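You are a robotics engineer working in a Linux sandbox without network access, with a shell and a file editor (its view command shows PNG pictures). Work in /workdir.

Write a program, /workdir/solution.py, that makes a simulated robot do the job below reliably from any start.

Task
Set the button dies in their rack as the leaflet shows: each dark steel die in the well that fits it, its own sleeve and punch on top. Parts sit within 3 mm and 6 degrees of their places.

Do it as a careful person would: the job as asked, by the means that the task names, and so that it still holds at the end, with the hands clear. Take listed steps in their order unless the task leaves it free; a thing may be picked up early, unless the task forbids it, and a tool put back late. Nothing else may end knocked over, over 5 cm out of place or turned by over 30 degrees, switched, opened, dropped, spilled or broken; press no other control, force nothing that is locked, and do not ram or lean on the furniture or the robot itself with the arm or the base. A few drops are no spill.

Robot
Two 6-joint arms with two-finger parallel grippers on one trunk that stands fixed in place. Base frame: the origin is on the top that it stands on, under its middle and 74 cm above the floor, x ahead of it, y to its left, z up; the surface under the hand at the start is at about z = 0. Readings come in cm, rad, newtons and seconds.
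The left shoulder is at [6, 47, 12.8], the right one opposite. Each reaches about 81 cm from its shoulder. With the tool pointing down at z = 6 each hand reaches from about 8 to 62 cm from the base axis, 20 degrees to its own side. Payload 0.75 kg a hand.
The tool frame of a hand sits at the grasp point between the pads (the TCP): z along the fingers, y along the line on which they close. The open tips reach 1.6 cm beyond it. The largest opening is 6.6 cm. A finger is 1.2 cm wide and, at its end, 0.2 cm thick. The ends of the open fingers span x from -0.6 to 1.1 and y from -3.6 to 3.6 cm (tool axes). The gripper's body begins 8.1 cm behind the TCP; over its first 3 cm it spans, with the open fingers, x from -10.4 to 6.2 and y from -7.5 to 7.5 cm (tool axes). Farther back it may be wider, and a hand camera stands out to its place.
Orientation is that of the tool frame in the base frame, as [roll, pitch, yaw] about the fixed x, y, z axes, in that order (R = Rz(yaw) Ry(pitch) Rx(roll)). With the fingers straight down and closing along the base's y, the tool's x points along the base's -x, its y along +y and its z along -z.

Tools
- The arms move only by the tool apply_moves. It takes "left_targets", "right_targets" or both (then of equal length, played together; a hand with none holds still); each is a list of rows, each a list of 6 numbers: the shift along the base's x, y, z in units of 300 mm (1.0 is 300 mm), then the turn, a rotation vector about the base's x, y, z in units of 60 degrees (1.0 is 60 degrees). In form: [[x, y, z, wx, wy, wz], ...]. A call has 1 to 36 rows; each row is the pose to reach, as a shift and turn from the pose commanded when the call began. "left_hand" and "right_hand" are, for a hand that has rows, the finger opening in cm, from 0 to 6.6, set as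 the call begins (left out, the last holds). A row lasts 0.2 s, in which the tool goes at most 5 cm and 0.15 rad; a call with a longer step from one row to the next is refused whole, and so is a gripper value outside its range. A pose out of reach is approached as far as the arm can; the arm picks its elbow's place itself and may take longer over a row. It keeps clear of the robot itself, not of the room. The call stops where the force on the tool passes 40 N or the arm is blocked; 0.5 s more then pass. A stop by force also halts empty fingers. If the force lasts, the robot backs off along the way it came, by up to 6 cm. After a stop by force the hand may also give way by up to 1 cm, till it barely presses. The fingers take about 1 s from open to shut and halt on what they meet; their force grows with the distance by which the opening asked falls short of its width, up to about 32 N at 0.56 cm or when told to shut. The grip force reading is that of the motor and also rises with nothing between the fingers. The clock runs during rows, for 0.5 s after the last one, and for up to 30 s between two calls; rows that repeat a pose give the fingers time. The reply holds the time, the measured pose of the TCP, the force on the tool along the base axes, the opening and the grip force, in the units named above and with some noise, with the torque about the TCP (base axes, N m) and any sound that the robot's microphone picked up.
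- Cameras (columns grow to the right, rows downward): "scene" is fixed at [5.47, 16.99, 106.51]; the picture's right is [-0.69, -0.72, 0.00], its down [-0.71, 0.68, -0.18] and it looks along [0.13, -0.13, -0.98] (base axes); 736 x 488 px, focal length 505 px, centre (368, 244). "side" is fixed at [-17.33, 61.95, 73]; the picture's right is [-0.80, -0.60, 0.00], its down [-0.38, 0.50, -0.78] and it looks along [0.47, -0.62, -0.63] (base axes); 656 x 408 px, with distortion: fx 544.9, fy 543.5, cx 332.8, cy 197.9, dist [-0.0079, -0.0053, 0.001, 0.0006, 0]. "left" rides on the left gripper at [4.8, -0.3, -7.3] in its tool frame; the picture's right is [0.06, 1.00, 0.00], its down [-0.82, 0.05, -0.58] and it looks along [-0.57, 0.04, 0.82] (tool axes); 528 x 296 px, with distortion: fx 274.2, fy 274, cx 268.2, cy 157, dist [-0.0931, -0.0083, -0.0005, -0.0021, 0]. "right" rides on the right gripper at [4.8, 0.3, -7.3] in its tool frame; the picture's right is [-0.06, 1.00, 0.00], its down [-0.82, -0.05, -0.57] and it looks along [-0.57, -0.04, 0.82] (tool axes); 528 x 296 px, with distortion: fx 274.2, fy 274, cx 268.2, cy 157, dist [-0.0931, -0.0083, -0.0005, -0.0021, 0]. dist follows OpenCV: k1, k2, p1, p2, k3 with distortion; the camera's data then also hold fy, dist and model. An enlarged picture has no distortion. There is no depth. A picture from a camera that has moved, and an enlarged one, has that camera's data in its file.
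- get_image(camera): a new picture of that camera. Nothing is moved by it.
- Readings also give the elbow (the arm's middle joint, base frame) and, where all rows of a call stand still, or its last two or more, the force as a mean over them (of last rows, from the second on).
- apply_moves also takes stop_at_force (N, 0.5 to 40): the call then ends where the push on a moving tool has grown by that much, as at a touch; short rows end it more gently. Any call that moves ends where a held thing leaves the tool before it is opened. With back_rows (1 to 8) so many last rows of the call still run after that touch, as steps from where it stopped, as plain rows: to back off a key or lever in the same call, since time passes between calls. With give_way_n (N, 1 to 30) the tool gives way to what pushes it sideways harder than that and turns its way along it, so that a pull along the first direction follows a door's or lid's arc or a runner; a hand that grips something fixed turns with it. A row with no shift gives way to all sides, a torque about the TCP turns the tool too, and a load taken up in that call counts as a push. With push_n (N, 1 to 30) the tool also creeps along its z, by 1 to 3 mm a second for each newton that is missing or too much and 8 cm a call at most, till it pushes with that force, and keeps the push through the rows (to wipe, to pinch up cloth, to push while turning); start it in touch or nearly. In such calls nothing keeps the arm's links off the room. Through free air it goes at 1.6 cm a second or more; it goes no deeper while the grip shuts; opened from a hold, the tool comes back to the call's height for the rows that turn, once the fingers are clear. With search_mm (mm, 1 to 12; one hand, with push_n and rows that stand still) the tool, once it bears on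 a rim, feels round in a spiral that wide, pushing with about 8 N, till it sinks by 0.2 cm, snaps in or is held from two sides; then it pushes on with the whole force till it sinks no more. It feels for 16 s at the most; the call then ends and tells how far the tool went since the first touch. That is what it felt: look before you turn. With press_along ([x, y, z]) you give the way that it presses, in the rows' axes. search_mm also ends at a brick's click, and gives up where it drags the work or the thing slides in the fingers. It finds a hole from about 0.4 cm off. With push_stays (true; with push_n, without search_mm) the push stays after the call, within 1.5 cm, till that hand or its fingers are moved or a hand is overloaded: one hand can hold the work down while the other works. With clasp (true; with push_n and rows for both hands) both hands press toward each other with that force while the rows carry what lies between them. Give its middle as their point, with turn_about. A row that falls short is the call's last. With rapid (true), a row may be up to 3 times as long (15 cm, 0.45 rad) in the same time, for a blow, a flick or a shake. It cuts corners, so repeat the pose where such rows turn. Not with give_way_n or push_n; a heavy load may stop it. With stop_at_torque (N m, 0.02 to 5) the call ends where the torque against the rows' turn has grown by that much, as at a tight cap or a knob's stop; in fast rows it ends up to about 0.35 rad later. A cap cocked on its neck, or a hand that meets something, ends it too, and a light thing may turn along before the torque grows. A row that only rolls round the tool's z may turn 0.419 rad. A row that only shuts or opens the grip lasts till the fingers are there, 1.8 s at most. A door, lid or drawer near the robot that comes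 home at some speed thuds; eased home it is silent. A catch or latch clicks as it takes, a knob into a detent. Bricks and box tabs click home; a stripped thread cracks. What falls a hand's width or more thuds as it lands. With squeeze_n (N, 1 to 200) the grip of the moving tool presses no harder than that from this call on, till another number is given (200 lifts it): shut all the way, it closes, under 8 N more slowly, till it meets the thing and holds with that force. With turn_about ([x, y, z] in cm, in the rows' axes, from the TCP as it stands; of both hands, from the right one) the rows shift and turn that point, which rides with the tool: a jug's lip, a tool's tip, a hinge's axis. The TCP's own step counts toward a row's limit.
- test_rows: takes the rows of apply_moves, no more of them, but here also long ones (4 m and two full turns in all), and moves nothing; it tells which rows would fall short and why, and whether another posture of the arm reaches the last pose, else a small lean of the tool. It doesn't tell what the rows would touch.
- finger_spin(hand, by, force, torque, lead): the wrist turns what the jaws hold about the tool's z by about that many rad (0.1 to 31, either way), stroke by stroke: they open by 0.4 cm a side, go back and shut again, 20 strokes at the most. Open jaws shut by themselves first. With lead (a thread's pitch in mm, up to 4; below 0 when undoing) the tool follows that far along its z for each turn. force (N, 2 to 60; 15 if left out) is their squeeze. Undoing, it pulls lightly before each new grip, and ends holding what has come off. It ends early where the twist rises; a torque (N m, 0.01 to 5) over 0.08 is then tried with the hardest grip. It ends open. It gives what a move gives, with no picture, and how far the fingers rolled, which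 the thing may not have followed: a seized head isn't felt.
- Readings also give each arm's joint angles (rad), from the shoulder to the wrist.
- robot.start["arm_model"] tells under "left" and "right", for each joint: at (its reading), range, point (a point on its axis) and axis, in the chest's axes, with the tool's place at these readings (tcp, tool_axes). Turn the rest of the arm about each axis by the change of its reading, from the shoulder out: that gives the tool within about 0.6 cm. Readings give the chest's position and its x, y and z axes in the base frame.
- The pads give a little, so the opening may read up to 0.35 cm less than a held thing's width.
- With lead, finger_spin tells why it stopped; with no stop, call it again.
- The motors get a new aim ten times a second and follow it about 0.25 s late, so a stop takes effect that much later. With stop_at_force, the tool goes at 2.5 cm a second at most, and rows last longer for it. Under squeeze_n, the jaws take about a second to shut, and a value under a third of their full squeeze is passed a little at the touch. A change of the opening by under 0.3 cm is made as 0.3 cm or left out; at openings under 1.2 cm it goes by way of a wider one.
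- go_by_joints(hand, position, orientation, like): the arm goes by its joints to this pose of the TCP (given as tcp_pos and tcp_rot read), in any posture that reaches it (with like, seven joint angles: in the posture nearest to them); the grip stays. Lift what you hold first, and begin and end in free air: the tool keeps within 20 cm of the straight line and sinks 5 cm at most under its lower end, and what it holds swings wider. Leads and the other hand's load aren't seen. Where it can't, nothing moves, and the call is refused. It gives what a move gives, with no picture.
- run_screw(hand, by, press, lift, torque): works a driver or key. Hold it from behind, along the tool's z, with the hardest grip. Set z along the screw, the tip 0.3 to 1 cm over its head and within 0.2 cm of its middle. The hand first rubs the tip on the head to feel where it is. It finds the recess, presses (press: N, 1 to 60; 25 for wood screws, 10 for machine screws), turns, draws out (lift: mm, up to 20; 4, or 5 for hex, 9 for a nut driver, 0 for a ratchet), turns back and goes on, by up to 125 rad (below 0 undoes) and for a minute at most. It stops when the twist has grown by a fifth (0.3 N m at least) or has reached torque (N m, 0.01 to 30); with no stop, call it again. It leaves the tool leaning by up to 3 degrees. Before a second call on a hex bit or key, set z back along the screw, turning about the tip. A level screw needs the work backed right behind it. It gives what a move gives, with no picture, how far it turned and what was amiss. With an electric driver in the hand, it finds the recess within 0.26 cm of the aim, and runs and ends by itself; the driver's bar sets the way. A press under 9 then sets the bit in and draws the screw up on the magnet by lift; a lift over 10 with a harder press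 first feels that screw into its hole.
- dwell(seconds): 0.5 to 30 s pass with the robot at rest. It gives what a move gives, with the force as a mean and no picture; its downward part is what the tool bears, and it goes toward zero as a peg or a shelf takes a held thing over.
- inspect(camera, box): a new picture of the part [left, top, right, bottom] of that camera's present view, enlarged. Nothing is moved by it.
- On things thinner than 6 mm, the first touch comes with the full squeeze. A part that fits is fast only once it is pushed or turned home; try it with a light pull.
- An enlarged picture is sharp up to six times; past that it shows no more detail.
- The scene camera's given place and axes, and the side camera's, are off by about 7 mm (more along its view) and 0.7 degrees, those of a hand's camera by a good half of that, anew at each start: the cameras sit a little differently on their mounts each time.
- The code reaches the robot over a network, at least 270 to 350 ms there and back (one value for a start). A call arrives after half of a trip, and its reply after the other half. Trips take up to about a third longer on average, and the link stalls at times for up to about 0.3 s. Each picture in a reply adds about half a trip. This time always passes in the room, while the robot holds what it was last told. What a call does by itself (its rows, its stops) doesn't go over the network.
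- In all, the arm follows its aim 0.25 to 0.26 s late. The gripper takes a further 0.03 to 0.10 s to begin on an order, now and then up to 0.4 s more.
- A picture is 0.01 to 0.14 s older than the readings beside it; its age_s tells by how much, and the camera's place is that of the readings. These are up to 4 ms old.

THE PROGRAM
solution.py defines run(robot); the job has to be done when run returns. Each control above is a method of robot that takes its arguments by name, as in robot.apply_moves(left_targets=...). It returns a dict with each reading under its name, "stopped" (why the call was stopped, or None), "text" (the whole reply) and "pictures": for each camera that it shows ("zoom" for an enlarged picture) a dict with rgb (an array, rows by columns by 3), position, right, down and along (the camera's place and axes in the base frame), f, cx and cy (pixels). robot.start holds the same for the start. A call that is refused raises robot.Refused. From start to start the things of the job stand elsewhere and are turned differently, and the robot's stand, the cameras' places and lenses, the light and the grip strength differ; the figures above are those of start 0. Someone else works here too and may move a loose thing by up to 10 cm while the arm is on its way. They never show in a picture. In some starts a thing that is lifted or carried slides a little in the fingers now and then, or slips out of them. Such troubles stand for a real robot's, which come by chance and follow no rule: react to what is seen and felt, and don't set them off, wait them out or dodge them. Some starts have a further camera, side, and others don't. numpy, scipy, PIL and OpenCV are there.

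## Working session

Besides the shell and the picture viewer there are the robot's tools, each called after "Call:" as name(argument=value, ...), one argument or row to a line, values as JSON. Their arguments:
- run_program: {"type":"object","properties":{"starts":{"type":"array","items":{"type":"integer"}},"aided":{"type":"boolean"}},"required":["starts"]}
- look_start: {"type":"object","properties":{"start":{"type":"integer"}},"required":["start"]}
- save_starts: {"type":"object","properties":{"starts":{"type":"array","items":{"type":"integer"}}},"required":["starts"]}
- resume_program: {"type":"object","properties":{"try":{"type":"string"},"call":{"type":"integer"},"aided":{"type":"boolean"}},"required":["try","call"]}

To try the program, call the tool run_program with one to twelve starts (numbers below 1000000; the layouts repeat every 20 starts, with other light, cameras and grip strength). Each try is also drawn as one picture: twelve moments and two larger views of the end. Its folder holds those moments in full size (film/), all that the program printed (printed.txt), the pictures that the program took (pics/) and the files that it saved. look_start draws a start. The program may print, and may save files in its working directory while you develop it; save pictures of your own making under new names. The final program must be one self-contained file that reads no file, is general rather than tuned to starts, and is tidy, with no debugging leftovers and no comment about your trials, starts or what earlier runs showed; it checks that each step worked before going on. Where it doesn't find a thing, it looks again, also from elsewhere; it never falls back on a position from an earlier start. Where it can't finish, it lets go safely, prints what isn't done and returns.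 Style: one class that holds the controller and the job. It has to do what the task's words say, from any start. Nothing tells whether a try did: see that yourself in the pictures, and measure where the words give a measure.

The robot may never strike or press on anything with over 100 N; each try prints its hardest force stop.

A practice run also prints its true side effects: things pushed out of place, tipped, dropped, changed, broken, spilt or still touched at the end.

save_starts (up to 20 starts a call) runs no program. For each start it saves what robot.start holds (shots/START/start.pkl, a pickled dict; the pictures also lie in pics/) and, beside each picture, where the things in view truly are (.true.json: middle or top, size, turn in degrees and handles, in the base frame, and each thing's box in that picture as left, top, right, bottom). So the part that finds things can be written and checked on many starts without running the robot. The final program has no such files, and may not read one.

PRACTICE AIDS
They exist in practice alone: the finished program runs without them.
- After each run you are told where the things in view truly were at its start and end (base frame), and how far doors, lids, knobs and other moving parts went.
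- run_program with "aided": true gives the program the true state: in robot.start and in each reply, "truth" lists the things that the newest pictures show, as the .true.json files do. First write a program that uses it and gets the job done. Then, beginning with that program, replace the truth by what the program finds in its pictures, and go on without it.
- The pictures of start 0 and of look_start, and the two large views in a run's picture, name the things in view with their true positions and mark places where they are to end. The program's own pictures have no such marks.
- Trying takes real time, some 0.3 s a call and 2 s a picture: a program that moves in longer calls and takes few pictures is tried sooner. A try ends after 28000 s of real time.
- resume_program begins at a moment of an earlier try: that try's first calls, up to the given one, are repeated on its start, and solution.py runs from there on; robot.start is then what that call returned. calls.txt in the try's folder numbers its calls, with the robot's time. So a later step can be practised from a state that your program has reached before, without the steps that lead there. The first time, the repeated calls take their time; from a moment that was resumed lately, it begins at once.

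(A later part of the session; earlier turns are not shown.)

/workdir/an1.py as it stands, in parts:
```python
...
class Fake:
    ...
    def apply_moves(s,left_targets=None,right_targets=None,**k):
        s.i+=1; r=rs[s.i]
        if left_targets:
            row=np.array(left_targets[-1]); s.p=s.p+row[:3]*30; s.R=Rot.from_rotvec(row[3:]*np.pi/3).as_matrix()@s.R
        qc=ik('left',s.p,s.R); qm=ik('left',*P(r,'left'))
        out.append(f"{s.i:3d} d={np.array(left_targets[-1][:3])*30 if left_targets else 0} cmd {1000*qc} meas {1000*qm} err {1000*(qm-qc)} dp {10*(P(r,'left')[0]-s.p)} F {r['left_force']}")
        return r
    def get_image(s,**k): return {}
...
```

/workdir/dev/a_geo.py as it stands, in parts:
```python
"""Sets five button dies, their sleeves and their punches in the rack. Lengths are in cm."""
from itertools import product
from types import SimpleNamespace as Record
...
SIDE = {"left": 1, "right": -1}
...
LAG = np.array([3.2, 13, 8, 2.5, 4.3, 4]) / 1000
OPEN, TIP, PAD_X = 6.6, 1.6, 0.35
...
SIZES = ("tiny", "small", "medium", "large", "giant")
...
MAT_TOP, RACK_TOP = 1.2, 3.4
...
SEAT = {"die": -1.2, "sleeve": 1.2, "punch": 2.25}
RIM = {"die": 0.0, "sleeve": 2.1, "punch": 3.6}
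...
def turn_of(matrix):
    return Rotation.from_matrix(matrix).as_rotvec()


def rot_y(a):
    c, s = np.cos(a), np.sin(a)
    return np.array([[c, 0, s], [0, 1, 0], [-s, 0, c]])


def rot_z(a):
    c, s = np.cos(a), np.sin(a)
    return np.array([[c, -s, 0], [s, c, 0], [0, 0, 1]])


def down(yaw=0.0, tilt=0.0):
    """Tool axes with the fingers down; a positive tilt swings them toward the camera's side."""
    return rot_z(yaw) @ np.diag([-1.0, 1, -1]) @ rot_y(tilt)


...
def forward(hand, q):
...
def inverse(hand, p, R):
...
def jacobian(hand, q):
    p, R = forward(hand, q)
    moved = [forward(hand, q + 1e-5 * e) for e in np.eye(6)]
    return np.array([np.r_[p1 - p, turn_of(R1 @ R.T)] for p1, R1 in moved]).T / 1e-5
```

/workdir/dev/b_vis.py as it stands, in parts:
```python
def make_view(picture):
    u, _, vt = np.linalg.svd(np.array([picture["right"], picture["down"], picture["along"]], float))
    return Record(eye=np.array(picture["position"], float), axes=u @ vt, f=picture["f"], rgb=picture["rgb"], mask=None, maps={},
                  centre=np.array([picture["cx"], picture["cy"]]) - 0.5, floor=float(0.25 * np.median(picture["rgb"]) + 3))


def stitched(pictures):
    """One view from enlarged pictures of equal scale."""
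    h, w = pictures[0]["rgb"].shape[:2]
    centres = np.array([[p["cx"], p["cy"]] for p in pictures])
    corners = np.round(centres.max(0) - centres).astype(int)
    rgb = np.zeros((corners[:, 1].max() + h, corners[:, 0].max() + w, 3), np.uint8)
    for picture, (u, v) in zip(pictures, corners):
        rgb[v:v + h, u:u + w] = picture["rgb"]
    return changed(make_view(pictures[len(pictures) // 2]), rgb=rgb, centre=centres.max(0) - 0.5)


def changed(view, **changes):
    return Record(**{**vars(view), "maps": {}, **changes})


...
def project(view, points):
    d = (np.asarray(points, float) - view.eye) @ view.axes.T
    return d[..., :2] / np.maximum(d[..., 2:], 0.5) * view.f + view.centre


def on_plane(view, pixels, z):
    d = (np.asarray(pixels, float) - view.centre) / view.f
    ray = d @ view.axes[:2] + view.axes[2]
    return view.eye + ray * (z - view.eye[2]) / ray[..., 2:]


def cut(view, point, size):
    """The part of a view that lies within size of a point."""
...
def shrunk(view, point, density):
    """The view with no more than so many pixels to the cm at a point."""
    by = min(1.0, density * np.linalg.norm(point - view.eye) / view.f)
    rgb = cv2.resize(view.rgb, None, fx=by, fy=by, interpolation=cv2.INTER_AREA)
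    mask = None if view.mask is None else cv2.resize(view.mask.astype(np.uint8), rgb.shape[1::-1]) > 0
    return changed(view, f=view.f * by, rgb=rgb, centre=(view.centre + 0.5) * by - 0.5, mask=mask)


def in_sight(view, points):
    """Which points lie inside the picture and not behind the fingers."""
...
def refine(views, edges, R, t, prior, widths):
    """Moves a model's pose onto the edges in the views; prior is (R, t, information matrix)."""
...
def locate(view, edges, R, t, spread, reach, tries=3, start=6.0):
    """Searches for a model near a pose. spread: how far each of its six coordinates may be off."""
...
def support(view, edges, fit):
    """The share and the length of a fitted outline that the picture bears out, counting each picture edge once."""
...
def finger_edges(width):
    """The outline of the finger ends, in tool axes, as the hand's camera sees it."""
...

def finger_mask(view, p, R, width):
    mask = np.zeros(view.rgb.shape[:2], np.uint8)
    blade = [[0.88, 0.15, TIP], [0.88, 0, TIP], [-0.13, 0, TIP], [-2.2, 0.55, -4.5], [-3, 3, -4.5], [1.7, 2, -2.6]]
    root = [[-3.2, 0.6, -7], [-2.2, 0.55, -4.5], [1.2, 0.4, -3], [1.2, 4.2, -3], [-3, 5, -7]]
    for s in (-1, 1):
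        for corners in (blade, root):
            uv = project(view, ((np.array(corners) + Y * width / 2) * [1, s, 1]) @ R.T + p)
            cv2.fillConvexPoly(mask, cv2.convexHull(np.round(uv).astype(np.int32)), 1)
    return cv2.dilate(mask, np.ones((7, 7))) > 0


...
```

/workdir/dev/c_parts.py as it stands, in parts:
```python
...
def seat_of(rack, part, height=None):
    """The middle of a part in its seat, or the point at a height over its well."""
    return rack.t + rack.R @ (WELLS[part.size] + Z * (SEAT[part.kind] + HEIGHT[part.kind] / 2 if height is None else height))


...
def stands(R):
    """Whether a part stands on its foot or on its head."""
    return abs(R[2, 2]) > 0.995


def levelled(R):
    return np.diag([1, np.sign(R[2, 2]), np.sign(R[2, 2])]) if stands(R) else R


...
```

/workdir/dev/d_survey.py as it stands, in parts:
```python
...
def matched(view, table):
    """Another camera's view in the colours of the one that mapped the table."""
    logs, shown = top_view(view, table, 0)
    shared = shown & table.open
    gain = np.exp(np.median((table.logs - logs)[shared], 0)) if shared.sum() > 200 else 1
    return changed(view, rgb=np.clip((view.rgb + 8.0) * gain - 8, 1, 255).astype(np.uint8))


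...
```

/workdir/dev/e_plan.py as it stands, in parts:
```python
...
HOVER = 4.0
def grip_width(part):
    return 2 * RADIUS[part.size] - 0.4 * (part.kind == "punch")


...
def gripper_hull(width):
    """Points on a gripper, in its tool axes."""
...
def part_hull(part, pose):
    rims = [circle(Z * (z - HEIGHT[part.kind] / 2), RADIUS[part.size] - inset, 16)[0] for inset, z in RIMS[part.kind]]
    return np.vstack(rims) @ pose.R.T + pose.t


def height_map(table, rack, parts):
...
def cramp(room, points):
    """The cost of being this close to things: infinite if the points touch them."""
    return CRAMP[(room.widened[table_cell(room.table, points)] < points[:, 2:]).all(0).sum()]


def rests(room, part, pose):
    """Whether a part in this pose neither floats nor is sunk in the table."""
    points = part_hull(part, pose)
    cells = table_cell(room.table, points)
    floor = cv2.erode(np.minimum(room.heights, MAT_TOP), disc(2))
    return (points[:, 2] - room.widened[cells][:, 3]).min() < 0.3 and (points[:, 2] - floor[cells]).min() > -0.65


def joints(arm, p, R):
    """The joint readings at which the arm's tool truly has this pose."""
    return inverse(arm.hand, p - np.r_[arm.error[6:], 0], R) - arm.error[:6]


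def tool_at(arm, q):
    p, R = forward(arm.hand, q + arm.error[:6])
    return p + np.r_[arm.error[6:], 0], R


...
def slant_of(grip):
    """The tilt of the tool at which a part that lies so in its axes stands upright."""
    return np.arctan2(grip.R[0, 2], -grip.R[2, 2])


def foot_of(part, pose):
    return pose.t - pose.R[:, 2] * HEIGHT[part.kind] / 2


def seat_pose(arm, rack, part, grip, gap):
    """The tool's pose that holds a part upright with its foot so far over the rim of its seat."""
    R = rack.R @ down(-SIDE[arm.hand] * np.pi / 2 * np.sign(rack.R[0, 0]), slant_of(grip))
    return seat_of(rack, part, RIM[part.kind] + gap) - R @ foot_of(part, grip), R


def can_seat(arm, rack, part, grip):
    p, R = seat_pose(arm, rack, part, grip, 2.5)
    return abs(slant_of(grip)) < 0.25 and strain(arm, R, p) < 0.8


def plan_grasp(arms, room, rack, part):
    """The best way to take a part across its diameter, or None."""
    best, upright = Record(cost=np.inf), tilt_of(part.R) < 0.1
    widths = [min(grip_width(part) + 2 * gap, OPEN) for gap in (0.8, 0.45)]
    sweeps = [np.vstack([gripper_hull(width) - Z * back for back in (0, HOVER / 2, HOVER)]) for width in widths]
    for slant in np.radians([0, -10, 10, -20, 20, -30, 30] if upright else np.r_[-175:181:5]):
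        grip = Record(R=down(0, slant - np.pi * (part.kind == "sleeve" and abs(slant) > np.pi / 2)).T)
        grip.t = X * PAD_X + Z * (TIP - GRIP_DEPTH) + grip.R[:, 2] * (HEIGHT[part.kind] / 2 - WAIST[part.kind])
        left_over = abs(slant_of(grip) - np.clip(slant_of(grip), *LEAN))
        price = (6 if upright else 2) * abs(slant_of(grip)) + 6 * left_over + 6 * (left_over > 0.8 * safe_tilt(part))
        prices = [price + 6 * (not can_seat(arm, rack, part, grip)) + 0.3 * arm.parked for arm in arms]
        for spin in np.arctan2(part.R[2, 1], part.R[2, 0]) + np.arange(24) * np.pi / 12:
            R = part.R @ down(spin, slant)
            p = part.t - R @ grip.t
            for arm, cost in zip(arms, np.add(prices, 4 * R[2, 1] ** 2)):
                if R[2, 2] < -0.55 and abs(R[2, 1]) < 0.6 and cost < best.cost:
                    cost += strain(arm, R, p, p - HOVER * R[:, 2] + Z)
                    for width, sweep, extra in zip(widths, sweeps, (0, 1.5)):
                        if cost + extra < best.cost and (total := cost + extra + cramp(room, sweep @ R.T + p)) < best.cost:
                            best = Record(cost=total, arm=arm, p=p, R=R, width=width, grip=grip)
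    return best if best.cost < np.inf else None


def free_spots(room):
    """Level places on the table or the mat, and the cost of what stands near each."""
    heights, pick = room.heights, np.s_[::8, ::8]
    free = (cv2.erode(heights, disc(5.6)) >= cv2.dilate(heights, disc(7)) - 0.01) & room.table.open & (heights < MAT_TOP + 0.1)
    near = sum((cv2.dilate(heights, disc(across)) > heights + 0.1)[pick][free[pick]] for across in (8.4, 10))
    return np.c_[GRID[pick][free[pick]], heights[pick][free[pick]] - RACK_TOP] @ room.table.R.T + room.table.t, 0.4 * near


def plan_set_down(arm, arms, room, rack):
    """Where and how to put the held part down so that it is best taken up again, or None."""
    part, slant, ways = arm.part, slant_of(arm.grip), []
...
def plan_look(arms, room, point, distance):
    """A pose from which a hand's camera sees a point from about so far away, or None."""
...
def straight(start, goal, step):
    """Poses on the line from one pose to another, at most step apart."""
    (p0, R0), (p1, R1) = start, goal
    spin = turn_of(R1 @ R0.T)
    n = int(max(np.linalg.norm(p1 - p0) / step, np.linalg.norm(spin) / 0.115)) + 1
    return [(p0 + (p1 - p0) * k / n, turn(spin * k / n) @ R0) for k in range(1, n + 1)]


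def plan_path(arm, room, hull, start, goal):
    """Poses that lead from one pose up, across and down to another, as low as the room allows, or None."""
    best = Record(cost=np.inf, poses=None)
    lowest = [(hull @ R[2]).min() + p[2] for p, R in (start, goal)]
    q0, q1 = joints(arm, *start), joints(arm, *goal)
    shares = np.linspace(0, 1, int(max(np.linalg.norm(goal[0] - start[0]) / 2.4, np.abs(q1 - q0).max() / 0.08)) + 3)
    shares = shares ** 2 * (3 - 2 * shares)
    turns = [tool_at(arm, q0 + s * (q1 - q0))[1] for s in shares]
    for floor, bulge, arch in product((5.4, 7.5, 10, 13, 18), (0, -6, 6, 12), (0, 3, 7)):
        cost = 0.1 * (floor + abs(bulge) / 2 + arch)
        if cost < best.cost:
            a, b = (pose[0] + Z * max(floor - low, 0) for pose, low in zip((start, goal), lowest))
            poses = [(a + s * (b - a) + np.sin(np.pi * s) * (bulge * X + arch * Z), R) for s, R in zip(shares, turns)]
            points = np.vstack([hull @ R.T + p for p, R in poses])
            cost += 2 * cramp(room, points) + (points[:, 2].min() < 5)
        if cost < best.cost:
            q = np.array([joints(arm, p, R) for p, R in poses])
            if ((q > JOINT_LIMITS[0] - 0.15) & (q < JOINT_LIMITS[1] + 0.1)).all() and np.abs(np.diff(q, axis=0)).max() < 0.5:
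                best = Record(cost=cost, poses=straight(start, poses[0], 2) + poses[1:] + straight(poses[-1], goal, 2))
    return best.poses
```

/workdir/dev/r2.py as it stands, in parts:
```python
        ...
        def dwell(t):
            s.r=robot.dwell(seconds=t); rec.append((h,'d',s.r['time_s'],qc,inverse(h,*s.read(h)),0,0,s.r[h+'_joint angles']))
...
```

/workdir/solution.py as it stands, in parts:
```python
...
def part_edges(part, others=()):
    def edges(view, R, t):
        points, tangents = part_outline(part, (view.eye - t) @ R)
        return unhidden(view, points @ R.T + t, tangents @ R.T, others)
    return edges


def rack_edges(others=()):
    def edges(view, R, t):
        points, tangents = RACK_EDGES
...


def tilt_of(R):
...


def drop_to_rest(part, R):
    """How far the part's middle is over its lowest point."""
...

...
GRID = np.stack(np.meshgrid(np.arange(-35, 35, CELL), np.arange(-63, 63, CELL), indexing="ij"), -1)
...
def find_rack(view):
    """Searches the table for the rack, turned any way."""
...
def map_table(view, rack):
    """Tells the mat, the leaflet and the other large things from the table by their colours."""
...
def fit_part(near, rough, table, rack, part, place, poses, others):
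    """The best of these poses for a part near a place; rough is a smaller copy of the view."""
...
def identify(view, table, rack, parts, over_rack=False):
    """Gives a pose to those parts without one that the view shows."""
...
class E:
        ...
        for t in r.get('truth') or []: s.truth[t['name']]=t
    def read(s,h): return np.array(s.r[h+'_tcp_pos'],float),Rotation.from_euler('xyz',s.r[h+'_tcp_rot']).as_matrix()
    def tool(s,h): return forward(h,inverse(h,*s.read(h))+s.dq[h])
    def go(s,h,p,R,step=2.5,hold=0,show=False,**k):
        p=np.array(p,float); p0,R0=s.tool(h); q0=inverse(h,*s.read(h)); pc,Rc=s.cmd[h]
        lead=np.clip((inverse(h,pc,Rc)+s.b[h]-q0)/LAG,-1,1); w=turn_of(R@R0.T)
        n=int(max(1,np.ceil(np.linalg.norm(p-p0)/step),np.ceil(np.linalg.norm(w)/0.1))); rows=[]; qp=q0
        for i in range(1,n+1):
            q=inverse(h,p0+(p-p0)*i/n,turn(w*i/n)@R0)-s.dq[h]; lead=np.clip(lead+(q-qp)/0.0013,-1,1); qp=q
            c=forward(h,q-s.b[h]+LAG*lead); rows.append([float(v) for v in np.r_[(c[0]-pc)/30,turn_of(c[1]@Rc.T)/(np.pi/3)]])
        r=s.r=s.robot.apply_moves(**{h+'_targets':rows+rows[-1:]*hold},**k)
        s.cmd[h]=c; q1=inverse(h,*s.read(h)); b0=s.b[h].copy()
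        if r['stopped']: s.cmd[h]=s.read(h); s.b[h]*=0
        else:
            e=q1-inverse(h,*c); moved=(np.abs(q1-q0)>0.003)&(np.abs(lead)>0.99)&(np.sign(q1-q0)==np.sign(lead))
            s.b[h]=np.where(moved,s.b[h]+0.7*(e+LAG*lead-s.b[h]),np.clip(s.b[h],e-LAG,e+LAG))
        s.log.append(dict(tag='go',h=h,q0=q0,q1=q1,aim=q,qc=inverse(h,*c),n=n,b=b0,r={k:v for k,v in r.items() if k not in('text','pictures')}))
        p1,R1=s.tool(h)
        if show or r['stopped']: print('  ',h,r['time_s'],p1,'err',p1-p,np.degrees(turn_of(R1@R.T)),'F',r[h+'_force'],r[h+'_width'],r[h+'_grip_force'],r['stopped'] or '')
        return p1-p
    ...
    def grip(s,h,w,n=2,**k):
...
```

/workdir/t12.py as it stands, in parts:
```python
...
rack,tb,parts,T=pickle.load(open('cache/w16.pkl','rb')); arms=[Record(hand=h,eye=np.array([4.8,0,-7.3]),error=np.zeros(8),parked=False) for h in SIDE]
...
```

```bash
cd /workdir; python3 - <<'E'
def sub(f,a,b):
    s=open(f).read(); assert a in s,(f,a); open(f,'w').write(s.replace(a,b))
sub('dev/e_plan.py','''def plan_path(arm, room, hull, start, goal):
    """Poses that lead from one pose up, across and down to another, as low as the room allows, or None."""
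    best = Record(cost=np.inf, poses=None)''','''def plan_leg(arm, room, hull, start, goal):
    """Poses that lead from one pose up, across and down to another, as low as the room allows."""
    best = Record(cost=np.inf, poses=[])''')
sub('dev/e_plan.py','''    return best.poses
''','''    return best


def plan_path(arm, room, hull, start, goal):
    """The poses on the way from one pose to another, by a pose in free air if need be, or None."""
    ways = [[plan_leg(arm, room, hull, start, goal)]]
    for share in (0, 0.5, 1) if ways[0][0].cost > 5 else ():
        heading = (1 - share) * joints(arm, *start)[0] + share * joints(arm, *goal)[0]
        via = tool_at(arm, np.array([heading, -0.2, 1.9, 0, np.pi - 1.7, 0]))
        ways.append([plan_leg(arm, room, hull, start, via), plan_leg(arm, room, hull, via, goal)])
    legs = min(ways, key=lambda legs: sum(leg.cost for leg in legs))
    return [pose for leg in legs for pose in leg.poses] if all(leg.poses for leg in legs) else None
''')
E
python3 t12.py; python3 -c "
from lib import *
print(forward('left',np.array([0.5, -0.2, 1.9, 0, np.pi - 1.7, 0])))"
cat > dev/f_job.py <<'E'


# Backing every joint off by this much and coming in again leaves its friction always the same way.
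RUN_UP = np.array([13, 36, 28, -20, -22, 20]) / 1000
# The gap under a part as it is aimed, and how far it then goes in while held.
GAP, PLUNGE = 0.45, {"die": 0.9, "sleeve": 0.9, "punch": 1.2}
# The least share of its outline by which a part counts as seen.
SEEN = {"die": 0.5, "sleeve": 0.5, "punch": 0.38}
TRIES = 14


def name_of(part):
    return f"{SIZES[part.size]} {part.kind}"


class DieSetter:
    """Drives the two arms and does the job. A step that goes wrong raises RuntimeError and is taken up anew."""

    def __init__(self, robot):
        self.robot, self.reading = robot, robot.start
        self.arms = [self.new_arm(hand) for hand in SIDE]
        self.parts = [Record(kind=kind, size=size, R=None, t=None, sure=False, seated=False, tries=0, misses=0)
                      for kind in KINDS for size in range(len(SIZES))]
        self.rack = self.table = self.scene_drop = None
        self.decoys = []

    def new_arm(self, hand):
        """error: offsets of the six joints and of the base in x and y; sag: how far the joints rest from their commands."""
        arm = Record(hand=hand, error=np.zeros(8), doubt=np.diag(np.r_[np.radians([0.9, 0.5, 0.6, 2, 2, 2]), 1.5, 1.5] ** 2),
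                     sag=np.zeros(6), lens=make_view(self.robot.start["pictures"][hand]), part=None, grip=None, parked=False, ready=False)
        p, R = arm.command = self.read(arm)
        arm.eye, arm.axes = (arm.lens.eye - p) @ R, arm.lens.axes @ R
        return arm

    # Moving.

    def read(self, arm):
        return (np.array(self.reading[arm.hand + "_tcp_pos"], float),
                Rotation.from_euler("xyz", self.reading[arm.hand + "_tcp_rot"]).as_matrix())

    def angles(self, arm):
        return inverse(arm.hand, *self.read(arm))

    def tool(self, arm):
        return tool_at(arm, self.angles(arm))

    def width(self, arm):
        return self.reading[arm.hand + "_width"]

    def send(self, arm, commands, width=None):
        """Plays joint commands as rows, and checks that the arm got through and still holds its part."""
        poses = [arm.command]
        for q in commands:
            poses += straight(poses[-1], forward(arm.hand, q), 4.8)
        poses = poses[1:]
        while poses:
            p0, R0 = arm.command
            rows = [np.r_[(p - p0) / 30, turn_of(R @ R0.T) / (np.pi / 3)].tolist() for p, R in poses[:36]]
            rows = list(takewhile(lambda row: np.linalg.norm(row[3:]) < 2.1, rows))
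            options = {} if width is None else {arm.hand + "_hand": float(width)}
            self.reading = self.robot.apply_moves(**{arm.hand + "_targets": rows}, **options)
            arm.command, arm.parked, poses = poses[len(rows) - 1], False, poses[len(rows):]
            trouble = self.reading["stopped"] or (np.linalg.norm(self.read(arm)[0] - arm.command[0]) > 4 and "the arm fell short")
            if trouble:
                arm.command = self.read(arm)
            if arm.part and (trouble or self.width(arm) < grip_width(arm.part) - 0.6):
                self.check_hold(arm)
            if trouble:
                raise RuntimeError(trouble)

    def check_hold(self, arm):
        self.reading = self.robot.dwell(seconds=1.5)
        if self.width(arm) < grip_width(arm.part) - 0.6:
            arm.part.t, arm.part, self.decoys = None, None, []
            raise RuntimeError("it slipped out of the fingers")

    def follow(self, arm, poses, width=None):
        """Takes the tool through poses, leading each joint by its friction, and learns the sag from where it ends."""
        last = self.angles(arm)
        lead = np.clip((inverse(arm.hand, *arm.command) + arm.sag - last) / LAG, -1, 1)
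        commands, run = [], np.zeros(6)
        for pose in poses:
            q = joints(arm, *pose)
            run = np.where(run * (q - last) > 0, run, 0) + q - last
            lead, last = np.clip(lead + (q - last) / 0.0013, -1, 1), q
            commands.append(q - arm.sag + LAG * lead)
        self.send(arm, commands, width)
        off = self.angles(arm) - commands[-1]
        arm.sag = np.where(np.abs(run) > 0.004, arm.sag + 0.7 * (off + LAG * lead - arm.sag), np.clip(arm.sag, off - LAG, off + LAG))

    def go(self, arm, p, R, step=1.2, within=np.inf):
        for _ in range(3):
            self.follow(arm, straight(self.tool(arm), (p, R), step))
            if np.abs(self.tool(arm)[0] - p).max() < within:
                break

    def travel(self, arm, p, R, width=None):
        """Takes the tool to a pose, clear of everything in the room."""
        hull = gripper_hull(max(self.width(arm), width or 0))
        if arm.part:
            hull = np.vstack([hull, part_hull(arm.part, arm.grip)])
        poses = plan_path(arm, self.room(arm.part), hull, self.tool(arm), (p, R))
        if poses is None:
            raise RuntimeError("there is no clear way for the hand")
        self.follow(arm, poses, width)

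    def draw_back(self, arm, by=HOVER):
        p, R = self.tool(arm)
        self.go(arm, p - by * R[:, 2], R)

    def set_fingers(self, arm, width):
        self.send(arm, [inverse(arm.hand, *arm.command)] * 2, width)

    def park(self, arm):
        if not arm.parked:
            pose = np.array([22, 61 * SIDE[arm.hand], 27]), down(0.7 * SIDE[arm.hand])
            if self.table:
                self.travel(arm, *pose)
            else:
                self.go(arm, *pose, step=3)
            arm.parked = True

    def use(self, arm):
        """Clears the other arm away, and has this one measured."""
        self.park(self.arms[arm is self.arms[0]])
        if not arm.ready:
            self.measure_arm(arm)
        return arm

    # Seeing.

    def seated(self):
        return [part for part in self.parts if part.seated]

    def standing(self, but=None):
        """The parts whose places are known."""
        return [part for part in self.parts if part.t is not None and part is not but]

    def room(self, but=None):
        return height_map(self.table, self.rack, self.standing(but))

    def beside(self, part, place):
        """What may hide a part at a place."""
        return [other for other in self.standing(part) if np.linalg.norm(other.t - place) < 7] + [self.rack]

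    def look(self, arm, point, size):
        """The hand camera's view of what lies within size of a point."""
        p, R = self.tool(arm)
        lens = changed(arm.lens, eye=p + R @ arm.eye, axes=arm.axes @ R.T)
        whole = np.array(lens.rgb.shape[1::-1])
        half = whole * min(size * lens.f / np.linalg.norm(point - lens.eye) / whole[1], 0.5)
        middle = np.clip(project(lens, point), half, whole - half)
        reply = self.robot.inspect(camera=arm.hand, box=np.r_[middle - half, middle + half].round().astype(int).tolist())
        self.reading = {**self.reading, **reply}
        p, R = self.tool(arm)
        view = changed(make_view(reply["pictures"]["zoom"]), eye=p + R @ arm.eye, axes=arm.axes @ R.T)
        view.mask = finger_mask(view, p, R, self.width(arm))
        return view

    def measure_arm(self, arm):
        """Finds the camera's place from the fingers in its picture, and the joints' offsets from the rack."""
        side, views = SIDE[arm.hand], []
        self.travel(arm, self.rack.t + [0, 9 * side, 10], down())
        for width in (2.0, OPEN):
            self.set_fingers(arm, width)
            p, R = self.tool(arm)
            view = self.look(arm, p + R[:, 2], 2.9)
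            views.append(changed(view, eye=arm.eye, axes=arm.axes, mask=None, width=self.width(arm)))
        fit = fit_fingers(views)
        if fit.score < 0.55:
            raise RuntimeError("the fingers don't show plainly")
        arm.eye, arm.axes = (arm.eye - fit.t) @ fit.R, arm.axes @ fit.R
        for yaw in (0, -side * np.pi / 2):
            self.go(arm, self.rack.t + [0, 10 * side, 9], down(yaw), step=2)
            self.correct(arm, self.sight_rack(arm, self.look(arm, self.rack.t + Y * 8 * side, 9), 4))
        arm.ready = True

    def sight_rack(self, arm, view, reach):
        """The rack's pose as this view has it."""
        edges = rack_edges(self.seated(), [arm.part] if arm.part else [])
        fit = locate(view, edges, self.rack.R, self.rack.t, [1, 1, 1, 0.05, 0.05, 0.05], reach, 1 + int(reach), 8 if reach > 1 else 4.5)
        if fit.score < 0.45:
            self.rack.sure = False
            raise RuntimeError("the rack isn't where it was")
        return fit

    def correct(self, arm, fit):
        """Corrects the arm's offsets by where its camera saw the rack (a Kalman step)."""
        p, R = self.tool(arm)
        back = self.rack.R @ fit.R.T
        off = np.r_[back @ (p - fit.t) + self.rack.t - p, turn_of(back)]
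        H = np.c_[jacobian(arm.hand, self.angles(arm)), np.eye(6, 2)]
        arm.doubt = arm.doubt + np.diag(np.radians([0.05, 0.05, 0.05, 0.15, 0.15, 0.15, 0, 0]) ** 2)
        gain = arm.doubt @ H.T @ np.linalg.inv(H @ arm.doubt @ H.T + np.diag(np.repeat([0.07, 0.012], 3) ** 2))
        arm.error, arm.doubt = arm.error + gain @ off, arm.doubt - gain @ H @ arm.doubt

    def sight_held(self, arm, view, others=()):
        """Finds how the part lies in the fingers now."""
        part, (p, R) = arm.part, self.tool(arm)
        edges, axes = part_edges(part, others), np.kron(np.eye(2), R)

        def attempt(swing, spread, reach):
            info = axes @ np.diag(np.array([0.3, 0.08, 0.3, 0.012, spread, 0.012]) ** -2.0) @ axes.T
            return locate(view, edges, R @ rot_y(swing) @ arm.grip.R, p + R @ arm.grip.t, info, reach, 2, 4.5)
        fit = attempt(0, 0.03, 0.4)
        if fit.score < SEEN[part.kind] + 0.12 or np.linalg.norm(fit.t - p - R @ arm.grip.t) > 0.2:
            slid = max((attempt(swing, 0.15, 1.2) for swing in (-0.5, -0.25, 0, 0.25, 0.5)), key=lambda fit: fit.score)
            fit = slid if slid.score > fit.score + 0.04 else fit
        if fit.score > 0.6 * SEEN[part.kind]:
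            arm.grip = Record(R=R.T @ fit.R, t=(fit.t - p) @ R)
        part.R, part.t = R @ arm.grip.R, p + R @ arm.grip.t
        return fit

    def scene_view(self):
        """The scene camera's view of the table, enlarged piece by piece, and the rack in it."""
        for arm in self.arms:
            self.park(arm)
        plain = make_view(self.robot.get_image(camera="scene")["pictures"]["scene"])
        rack = self.rack or find_rack(plain, [])
        pieces = int(np.ceil(15 * np.linalg.norm(rack.t - plain.eye) / plain.f))
        size = np.array(plain.rgb.shape[1::-1]) // pieces
        tiles = project(plain, GRID[20:-20:5, 30:-30:5].reshape(-1, 2) @ rack.R[:, :2].T + rack.t) // size
        tiles = np.unique(tiles[((tiles >= 0) & (tiles < pieces)).all(1)].astype(int), axis=0)
        view = stitched([self.robot.inspect(camera="scene", box=np.r_[tile * size, (tile + 1) * size].tolist())["pictures"]["zoom"] for tile in tiles])
        view.eye = view.eye - Z * (self.scene_drop or 0)
        spread = [1, 1, 2 if self.scene_drop is None else 0.05, 0.012, 0.012, 0.03]
        fit = locate(cut(view, rack.t, 20), rack_edges(self.seated()), rack.R, rack.t, spread, 0, 1, 3)
        if fit.score < 0.4:
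            rack = find_rack(view, self.seated())
            fit = locate(cut(view, rack.t, 20), rack_edges(self.seated()), rack.R, on_plane(view, project(view, rack.t), RACK_TOP), spread, 0, 1, 3)
        if fit.score < 0.3:
            raise RuntimeError("the rack isn't to be seen")
        if self.scene_drop is None:
            self.scene_drop = fit.t[2] - RACK_TOP
            view.eye = view.eye - Z * self.scene_drop
        return view, Record(kind="rack", R=rot_z(np.arctan2(fit.R[1, 0], fit.R[0, 0])), t=np.r_[fit.t[:2], RACK_TOP], sure=True)

    def survey(self):
        """Maps the table, checks the places known for parts, and looks for the other parts."""
        view, self.rack = self.scene_view()
        self.table = map_table(view, self.rack)
        for part in self.seated():
            part.t = seat_of(self.rack, part)
        for part in self.standing():
            if not any(other.seated and other.size == part.size and other.t[2] > part.t[2] for other in self.parts):
                near, edges = shrunk(cut(view, part.t, 5.5), part.t, 18), part_edges(part, self.beside(part, part.t))
                fit = locate(near, edges, part.R, part.t, [0.3, 0.3, 0.1, 0.01, 0.01, 0.01], 0.4 if part.seated else 1, 2, 3)
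                if support(near, edges, fit)[0] < SEEN[part.kind]:
                    part.t, part.seated = None, False
        for over_rack in (False, True):
            identify(view, self.table, self.rack, self.parts, self.decoys, over_rack)

    def search(self, part):
        """Looks for a part with the scene camera, and then from above the table with the hands' cameras."""
        self.survey()
        for x, y in product((-10, 10), (0, -20, 20, -40, 40)):
            point = np.r_[self.rack.t[:2] + [x, y], 0]
            if part.t is None and (pose := plan_look(self.arms, self.room(), point, 27)):
                self.travel(self.use(pose.arm), pose.p, pose.R, OPEN)
                view = matched(self.look(pose.arm, point, 30), self.table)
                identify(view, self.table, self.rack, self.parts, self.decoys, True)
        if part.t is None:
            part.tries += 4
            self.decoys = []
            raise RuntimeError("it isn't to be seen")

    def examine(self, part):
        """Looks closely at a part's place to learn how it lies there."""
        place, room = part.t, self.room(part)
        pose = plan_look(self.arms, self.room(), place, 15)
        if pose is None:
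            raise RuntimeError("no hand can get a look at it")
        self.travel(self.use(pose.arm), pose.p, pose.R, OPEN)
        view = matched(self.look(pose.arm, place, 7), self.table)
        near = shrunk(cut(view, place, 6), place, 24)
        fit = fit_part(near, shrunk(near, place, 9), self.table, self.rack, part, place, ANY_WAY, self.beside(part, place))
        if fit.score > SEEN[part.kind] and rests(room, part, fit):
            return self.note(part, fit)
        for other in self.parts:
            if not other.seated and other.kind == part.kind:
                other.t = None
        self.decoys.append(place)
        raise RuntimeError("it isn't where it was")

    def note(self, part, fit):
        """Takes a part's pose from a close look."""
        seat = seat_of(self.rack, part)
        due = all(other.seated for other in self.parts if other.size == part.size and SEAT[other.kind] < SEAT[part.kind])
        part.seated = due and np.abs(fit.t - seat).max() < 0.3 and tilt_of(fit.R) < 0.1
        part.R, part.t, part.sure = (np.eye(3), seat, True) if part.seated else (levelled(fit.R), fit.t, True)
        return fit

    # Handling.

    def take(self, part):
        """Picks a part up, unless a look from close by shows that the grasp has to be planned anew."""
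        room = self.room(part)
        grasp = plan_grasp(self.arms, room, self.rack, part)
        if grasp is None:
            return self.make_room(part)
        arm, R = self.use(grasp.arm), grasp.R
        self.travel(arm, grasp.p - HOVER * R[:, 2], R, grasp.width)
        spread = [1, 1, 0.6] + [0.012 if stands(part.R) else 0.15] * 3
        fit = locate(self.look(arm, part.t, 4), part_edges(part, self.beside(part, part.t)), part.R, part.t, spread, 2, 3, 4.5)
        if fit.score < SEEN[part.kind] or not rests(room, part, fit):
            part.sure = False
            return
        if np.linalg.norm((fit.t - part.t)[:2]) > 1.2 or abs(fit.R[:, 2] @ R[:, 1]) > 0.2:
            return self.note(part, fit)
        axis = fit.R[:, 2] @ R
        axis *= np.sign(axis @ grasp.grip.R[:, 2])
        p = fit.t - R @ grasp.grip.t
        self.go(arm, p - 2.8 * R[:, 2], R, within=0.3)
        self.go(arm, p, R, step=0.8, within=0.2)
        self.set_fingers(arm, 0)
        if not -0.35 < self.width(arm) - grip_width(part) < 0.2:
            self.set_fingers(arm, grasp.width)
            self.draw_back(arm)
            part.sure = False
            raise RuntimeError("the fingers didn't close on it")
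        p = self.tool(arm)[0]
        arm.part, arm.grip = part, Record(R=down(0, np.arctan2(axis[0], -axis[2])).T, t=(fit.t - p) @ R * [1, 0, 1])
        self.go(arm, p + Z * 1.5 - (HOVER - 1.5) * R[:, 2], R)

    def make_room(self, part):
        """Moves the nearest loose part away from one that can't be reached."""
        loose = [other for other in self.standing(part) if not other.seated and np.linalg.norm(other.t - part.t) < 7]
        loose = [other for other in loose if plan_grasp(self.arms, self.room(other), self.rack, other)]
        if not loose:
            part.sure, part.tries = False, part.tries + 2
            raise RuntimeError("no hand can get at it")
        self.take(min(loose, key=lambda other: np.linalg.norm(other.t - part.t)))

    def let_go(self, arm, pose, spare):
        part, arm.part = arm.part, None
        part.R, part.t, part.sure = pose.R, pose.t, False
        self.set_fingers(arm, min(grip_width(part) + 2 * spare, OPEN))
        self.draw_back(arm)

    def put_down(self, arm):
        """Stands the held part, or lays it, where it can be taken up better."""
        part, plan = arm.part, None
        for _ in range(3):
            p, R = self.tool(arm)
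            slant = slant_of(arm.grip)
            self.sight_held(arm, self.look(arm, p + R @ arm.grip.t, 3.4))
            if plan and abs(slant_of(arm.grip) - slant) < 0.08:
                break
            plan = plan_set_down(arm, self.arms, self.room(part), self.rack)
            if plan is None:
                raise RuntimeError("there is no place to put it")
            self.travel(arm, plan.p + 2.5 * Z, plan.R)
        height = plan.after.t[2] - drop_to_rest(part, plan.after.R) + drop_to_rest(part, plan.R @ arm.grip.R)
        p = np.r_[plan.after.t[:2], height] - plan.R @ arm.grip.t
        self.go(arm, p + 0.8 * Z, plan.R, within=0.2)
        self.go(arm, p, plan.R, step=0.3)
        self.let_go(arm, plan.after, 0.8)
        part.sure, part.misses = True, 0

    def run_up(self, arm, p, R, trust):
        """Brings the tool finely to a pose; trust is how much of its miss goes into the sag. Tells the miss."""
        q = joints(arm, p, R)
        self.send(arm, [q - arm.sag + LAG * np.sign(RUN_UP) - share * RUN_UP for share in (1, 1, 1, 0.66, 0.33, 0)])
        arm.sag = arm.sag + trust * (self.angles(arm) - q)
        return self.tool(arm)[0] - p

    def sight_seat(self, arm, reach=0.5, others=()):
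        """The rack as the hand's camera has it, and the held part's foot from the rim of its seat."""
        part = arm.part
        view = self.look(arm, seat_of(self.rack, part, RIM[part.kind] + 0.8), 4.6 + reach)
        self.sight_held(arm, view, others)
        rack = self.sight_rack(arm, view, reach)
        return rack, foot_of(part, part) - seat_of(rack, part, RIM[part.kind])

    def aim(self, arm, rack):
        """Brings the held part's foot close over its seat and into line with it."""
        part, runs = arm.part, 0
        for looks in range(5):
            if not can_seat(arm, self.rack, part, arm.grip):
                break
            shift = seat_of(rack, part, RIM[part.kind]) - seat_of(self.rack, part, RIM[part.kind])
            for _ in range(5):
                runs += 1
                p, R = seat_pose(arm, self.rack, part, arm.grip, GAP + 0.4 * (runs == 1))
                miss = self.run_up(arm, p + shift, R, max(1 / runs, 0.4))
                if runs > 1 and np.linalg.norm(miss[:2]) < 0.06 and abs(miss[2]) < 0.25:
                    break
            rack, off = self.sight_seat(arm)
            if np.linalg.norm(off[:2]) < 0.07 + 0.02 * looks and tilt_of(rack.R.T @ part.R) < 0.05:
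                return off[2]
        raise RuntimeError("it doesn't come into line with its seat")

    def sink(self, arm, by):
        """Lowers the tool straight, keeping the lead that its joints have."""
        p, R = self.tool(arm)
        lead = inverse(arm.hand, *arm.command) - joints(arm, p, R)
        self.send(arm, [joints(arm, *pose) + lead for pose in straight((p, R), (p - by * Z, R), 0.35)])

    def seat(self, arm):
        """Puts the held part into its seat, and lets go only once it is seen to be in."""
        part = arm.part
        part.misses += 1
        self.travel(arm, *seat_pose(arm, self.rack, part, arm.grip, 2))
        rack, _ = self.sight_seat(arm, 1.5)
        self.correct(arm, rack)
        self.sink(arm, self.aim(arm, self.rack) + PLUNGE[part.kind])
        rack, off = self.sight_seat(arm, 0.5, self.beside(part, seat_of(self.rack, part)))
        if off[2] > -0.5 or tilt_of(rack.R.T @ part.R) > 0.07:
            raise RuntimeError("it caught on the rim")
        self.let_go(arm, Record(R=np.eye(3), t=seat_of(self.rack, part)), 0.6)
        self.check_seat(arm, part)

    def check_seat(self, arm, part):
        seat = seat_of(self.rack, part)
        view = self.look(arm, seat, 5.5)
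        rack = self.sight_rack(arm, view, 0.5)
        back = self.rack.R @ rack.R.T
        view = changed(view, eye=back @ (view.eye - rack.t) + self.rack.t, axes=view.axes @ back.T)
        edges = part_edges(part, self.beside(part, seat))
        fits = [locate(view, edges, np.eye(3), seat + Z * up, [0.2, 0.2, 0.4] + [lean] * 3, reach, 2, 4.5)
                for up, lean, reach in ((0, 0.015, 0), (0.7, 0.15, 1.0))]
        fit = fits[bool(fits[1].score > fits[0].score + 0.05)]
        if fit.score > SEEN[part.kind]:
            self.note(part, fit)
        if not part.seated:
            part.sure = False
            raise RuntimeError("it isn't down in its seat")

    # The job.

    def next_part(self):
        """The dies come first, then the sleeves, then the punches; of one kind, those nearest to the arm at work."""
        given_up = {part.size for part in self.parts if part.tries >= TRIES and not part.seated}
        todo = [part for part in self.parts if not part.seated and part.size not in given_up]
        side = sum(SIDE[arm.hand] for arm in self.arms if not arm.parked)
        return min(todo, default=None, key=lambda part: (
            KINDS.index(part.kind), part.t is not None, -part.tries, 0 if part.t is None else -side * part.t[1]))

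    def step(self, part):
        """Does the next thing that this part needs."""
        arm = next((arm for arm in self.arms if arm.part), None)
        if arm is None:
            if self.rack is None or not self.rack.sure:
                self.survey()
            elif part.t is None:
                self.search(part)
            elif not part.sure:
                self.examine(part)
            else:
                self.take(part)
        elif arm.part is part and self.rack.sure and part.misses < 3 and can_seat(arm, self.rack, part, arm.grip):
            self.seat(arm)
        else:
            self.put_down(arm)

    def attempt(self, action, *arguments):
        """Runs a step; if it goes wrong, says so and lifts the hand at work clear."""
        try:
            return action(*arguments)
        except (RuntimeError, self.robot.Refused) as trouble:
            print(f"{self.reading['time_s']:.0f} s: {trouble}")
        for arm in self.arms:
            p, R = self.tool(arm)
            if self.table and cramp(self.room(arm.part), (gripper_hull(self.width(arm)) + 2 * Z) @ R.T + p):
                with suppress(RuntimeError, self.robot.Refused):
                    self.draw_back(arm, 2.5)

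    def work(self):
        for _ in range(3):
            while part := self.next_part():
                part.tries += 1
                self.attempt(self.step, part)
            for arm in self.arms:
                if arm.part:
                    self.attempt(self.put_down, arm)
            self.attempt(self.survey)
            if self.next_part() is None:
                break
        left = [name_of(part) for part in self.parts if not part.seated]
        print("Not in the rack: " + ", ".join(left) if left else "All dies, sleeves and punches are in the rack.")
E
cat > dev/g_run.py <<'E'


def run(robot):
    DieSetter(robot).work()
E
python3 - <<'E'
def sub(f,a,b):
    s=open(f).read(); assert a in s,(f,a); open(f,'w').write(s.replace(a,b))
sub('/workdir/dev/a_geo.py','from itertools import product','from contextlib import suppress\nfrom itertools import product, takewhile')
sub('/workdir/dev/b_vis.py','''def finger_mask(''','''def fit_fingers(views):
    """How far the fingers lie from where a hand camera's views, given in tool axes, should have them."""
    def edges(view, R, t):
        points, tangents = finger_edges(view.width)
        seen = in_sight(view, points @ R.T + t)
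        return points[seen] @ R.T + t, tangents[seen] @ R.T
    spread, along = np.repeat([0.4, 0.003], 3), views[-1].axes[2]
    fit = max((locate(views[-1], edges, np.eye(3), along * d, spread, 1.2) for d in (-0.5, 0, 0.5)), key=lambda fit: fit.score)
    return refine(views, edges, fit.R, fit.t, (np.eye(3), np.zeros(3), np.diag(spread ** -2)), (3, 2, 1.5, 1))


def finger_mask(''')
E
cat > dev/y_debug.py <<'E'


import pickle, time, traceback, copy
np.set_printoptions(precision=2, suppress=True, linewidth=220)
def tname(p): return SIZES[p.size]+{'die':' button die','sleeve':' die sleeve','punch':' die punch'}[p.kind]
class Spy:
    def __init__(s, robot): s.r=robot; s.start=robot.start; s.Refused=robot.Refused; s.truth={}; s.n=0; s.note(robot.start)
    def note(s, r):
        for t in r.get('truth') or []: s.truth[t['name']]=t
    def __getattr__(s, k):
        def f(**a):
            s.n+=1; r=getattr(s.r,k)(**a); s.note(r); s.last=r; return r
        return f
class Debug(DieSetter):
    def __init__(s, robot):
        s.log=[]; s.out=open('trace.txt','w'); s.t0=time.time(); super().__init__(Spy(robot))
    def say(s,*a): print(f"{s.robot.n:4d} {s.reading['time_s']:6.1f}",*a,file=s.out,flush=True)
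    def T(s,p):
        t=s.robot.truth.get(tname(p)); return f"true{np.array(t['centre'])}/{t['tilt']}" if t else ''
    def look(s, arm, point, size):
        v=super().look(arm,point,size); import sys
        s.log.append(dict(tag=sys._getframe(1).f_code.co_name,n=s.robot.n,hand=arm.hand,jpg=cv2.imencode('.png',v.rgb)[1],eye=v.eye,axes=v.axes,f=v.f,centre=v.centre,floor=v.floor,tool=s.tool(arm),width=s.width(arm),
            rack=copy.deepcopy(s.rack),parts=copy.deepcopy(s.parts),held=arm.part and s.parts.index(arm.part) if False else next((i for i,p in enumerate(s.parts) if p is arm.part),None),grip=copy.deepcopy(arm.grip),point=point,truth=dict(s.robot.truth)))
        return v
    def step(s, part):
        s.say('STEP',name_of(part),part.tries,part.t,None if part.t is None else round(np.degrees(tilt_of(part.R))),s.T(part),'real %.0f'%(time.time()-s.t0)); s.cur=part
        try: super().step(part)
        except Exception as e: s.say('  !!',repr(e),s.T(part)); raise
    def travel(s,arm,p,R,width=None):
        super().travel(arm,p,R,width); s.say('  travel',arm.hand[0],p,'err',s.tool(arm)[0]-p,'tilt %.0f'%np.degrees(np.arccos(-R[2,2].clip(-1,1))))
    def set_fingers(s,arm,w):
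        super().set_fingers(arm,w); s.say('  fingers %.1f'%w,s.width(arm),s.reading[arm.hand+'_grip_force'],s.tool(arm)[0])
    def correct(s,arm,fit):
        super().correct(arm,fit); s.say('  correct',arm.hand[0],'s%.2f'%fit.score,fit.t-s.rack.t,np.degrees(turn_of(fit.R@s.rack.R.T)),np.degrees(arm.error[:6]),arm.error[6:])
    def sight_held(s,arm,view,others=()):
        f=super().sight_held(arm,view,others); s.log[-1]['heldfit']=f; s.hs='held s%.2f %s sl%.1f'%(f.score,arm.grip.t,np.degrees(slant_of(arm.grip)))
        if s.log[-1]['tag']!='sight_seat': s.say('  ',s.hs,s.T(arm.part))
        return f
    def sight_rack(s,arm,view,reach):
        f=super().sight_rack(arm,view,reach); s.log[-1]['rackfit']=f; return f
    def sight_seat(s,arm,reach=0.5,others=()):
        rack,off=super().sight_seat(arm,reach,others); s.log[-1]['off']=off; s.log[-1]['inside']=bool(others)
        s.say('  off',off,'tilt %.1f'%np.degrees(tilt_of(rack.R.T@arm.part.R)),'rack s%.2f'%rack.score,s.hs,s.T(arm.part)); return rack,off
    def run_up(s,arm,p,R,trust):
        m=super().run_up(arm,p,R,trust); s.say('    run',m); return m
    def sink(s,arm,by):
        p=s.tool(arm)[0]; super().sink(arm,by); s.say('  sink %.2f'%by,s.tool(arm)[0]-p+Z*by,s.reading[arm.hand+'_force'])
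    def note(s,part,fit):
        super().note(part,fit); s.say('  note',name_of(part),'s%.2f'%fit.score,fit.t,'%.0f'%np.degrees(tilt_of(fit.R)),fit.t-seat_of(s.rack,part) if part.seated else '','SEATED' if part.seated else '',s.T(part))
    def survey(s):
        super().survey(); s.say('  survey',s.rack.t,'missing',[name_of(p) for p in s.parts if p.t is None],'seated',len(s.seated()))
_locate=locate
def run(robot):
    s=Debug(robot)
    try: s.work()
    finally:
        pickle.dump(s.log,open('log.pkl','wb')); print('calls',s.robot.n,'looks',len(s.log),'real %.0f cpu %.0f'%(time.time()-s.t0,time.process_time()))
E
cat > mk.sh <<'E'
#!/bin/bash
cd /workdir/dev
if [ "$1" = final ]; then cat [a-g]_*.py > ../solution.py; else cat [a-f]_*.py y_debug.py $1 > ../solution.py; fi
python3 -m py_compile ../solution.py && wc -l ../solution.py
E
chmod +x mk.sh; ./mk.sh
```

```text
[0.15 0.84 1.01 0.28 1.71 0.04] [0.13 0.88 0.8  0.28 1.86 0.07] [0.13 0.87 0.76 0.29 1.92 0.09] [ 1.42  0.41  1.93 -1.36  0.66  1.98] [ 1.42  0.34  1.92 -1.25  0.68  1.85] [ 1.42  0.3   1.9  -1.18  0.7   1.76] [52.1  34.39  2.8 ] [25.08  0.95  4.23] namespace(t=array([51.24,  3.86,  0.  ]), back=array([ 1.  , -0.02,  0.  ]), along=array([0.02, 1.  , 0.  ]), half=np.float64(21.343252629749166))
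0 0
False
(array([32.  , 32.8 , 19.55]), array([[-0.88,  0.48,  0.  ],
       [ 0.48,  0.88, -0.  ],
       [-0.  ,  0.  , -1.  ]]))
1383 ../solution.py
```

Call:
run_program(
  starts=[10],
  aided=true,
)

```text
start 10: the program ran to its end; ended at 785 s after 419 calls; force stops 0; side effects: none; picture: runs/016_start10/film.png
truly, at the start (base frame, cm): tiny button die middle [24.1, 18.2, 2.9], turned 91.0 degrees; tiny die sleeve middle [41.6, 15.1, 2.4], turned 170.0 degrees; tiny die punch middle [40.7, -8.4, 2.6], turned -162.0 degrees; small button die middle [38.0, -28.2, 2.9], turned -90.0 degrees; small die sleeve middle [23.9, 24.6, 2.4], turned -39.0 degrees; small die punch middle [39.1, -13.2, 2.6], turned -169.0 degrees; medium button die middle [36.2, 31.8, 2.9], turned 14.0 degrees; medium die sleeve middle [23.3, -33.4, 2.4], turned -19.0 degrees; medium die punch middle [34.5, 17.9, 2.6], turned 82.0 degrees; large button die middle [41.9, -21.7, 2.9], turned 118.0 degrees; large die sleeve middle [30.0, -28.2, 2.4], turned -90.0 degrees; large die punch middle [21.0, 31.0, 2.6], turned 50.0 degrees; giant button die middle [30.0, -21.4, 2.9], turned -90.0 degrees; giant die sleeve middle [20.5, 0.9, 2.4], turned -79.0 degrees; giant die punch middle [29.2, -36.0, 2.6], turned -87.0 degrees; die rack middle [30.0, -2.0, 2.3], turned -90.0 degrees
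truly, at the end (base frame, cm): tiny button die middle [30.6, 9.4, 3.9], turned -128.0 degrees; tiny die sleeve middle [36.2, 4.1, 2.5], turned 27.0 degrees; tiny die punch middle [20.5, 5.5, 2.6], turned -147.0 degrees; small button die middle [30.6, 4.7, 3.9], turned -30.0 degrees; small die sleeve middle [30.6, 4.8, 5.8], turned -84.0 degrees; small die punch middle [30.5, 4.8, 7.1], turned -109.0 degrees; medium button die middle [30.6, -0.5, 3.9], turned -46.0 degrees; medium die sleeve middle [30.6, -0.5, 5.8], turned 72.0 degrees; medium die punch middle [30.6, -0.5, 7.1], turned 37.0 degrees; large button die middle [30.6, -6.1, 3.9], turned 134.0 degrees; large die sleeve middle [30.6, -6.1, 5.8], turned -45.0 degrees; large die punch middle [30.6, -6.1, 7.1], turned 6.0 degrees; giant button die middle [30.6, -12.2, 3.9], turned -59.0 degrees; giant die sleeve middle [30.6, -12.2, 5.8], turned -15.0 degrees; giant die punch middle [30.6, -12.2, 7.1], turned 79.0 degrees; small t-shirt middle [33.8, -50.0, 3.2], its own corners (two of the hem, then the upper outer ends) [[24.0, -52.9, 0.6], [32.9, -54.2, 0.2], [40.9, -57.2, 0.3], [30.3, -40.6, 0.1]], the middle of its top edge [43.7, -46.5, 1.0], 23% lying open
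64 s: it slipped out of the fingers
652 s: it slipped out of the fingers
677 s: no hand can get at it
680 s: no hand can get at it
682 s: no hand can get at it
Not in the rack: tiny sleeve, tiny punch
calls 419 looks 100 real 871 cpu 47
```

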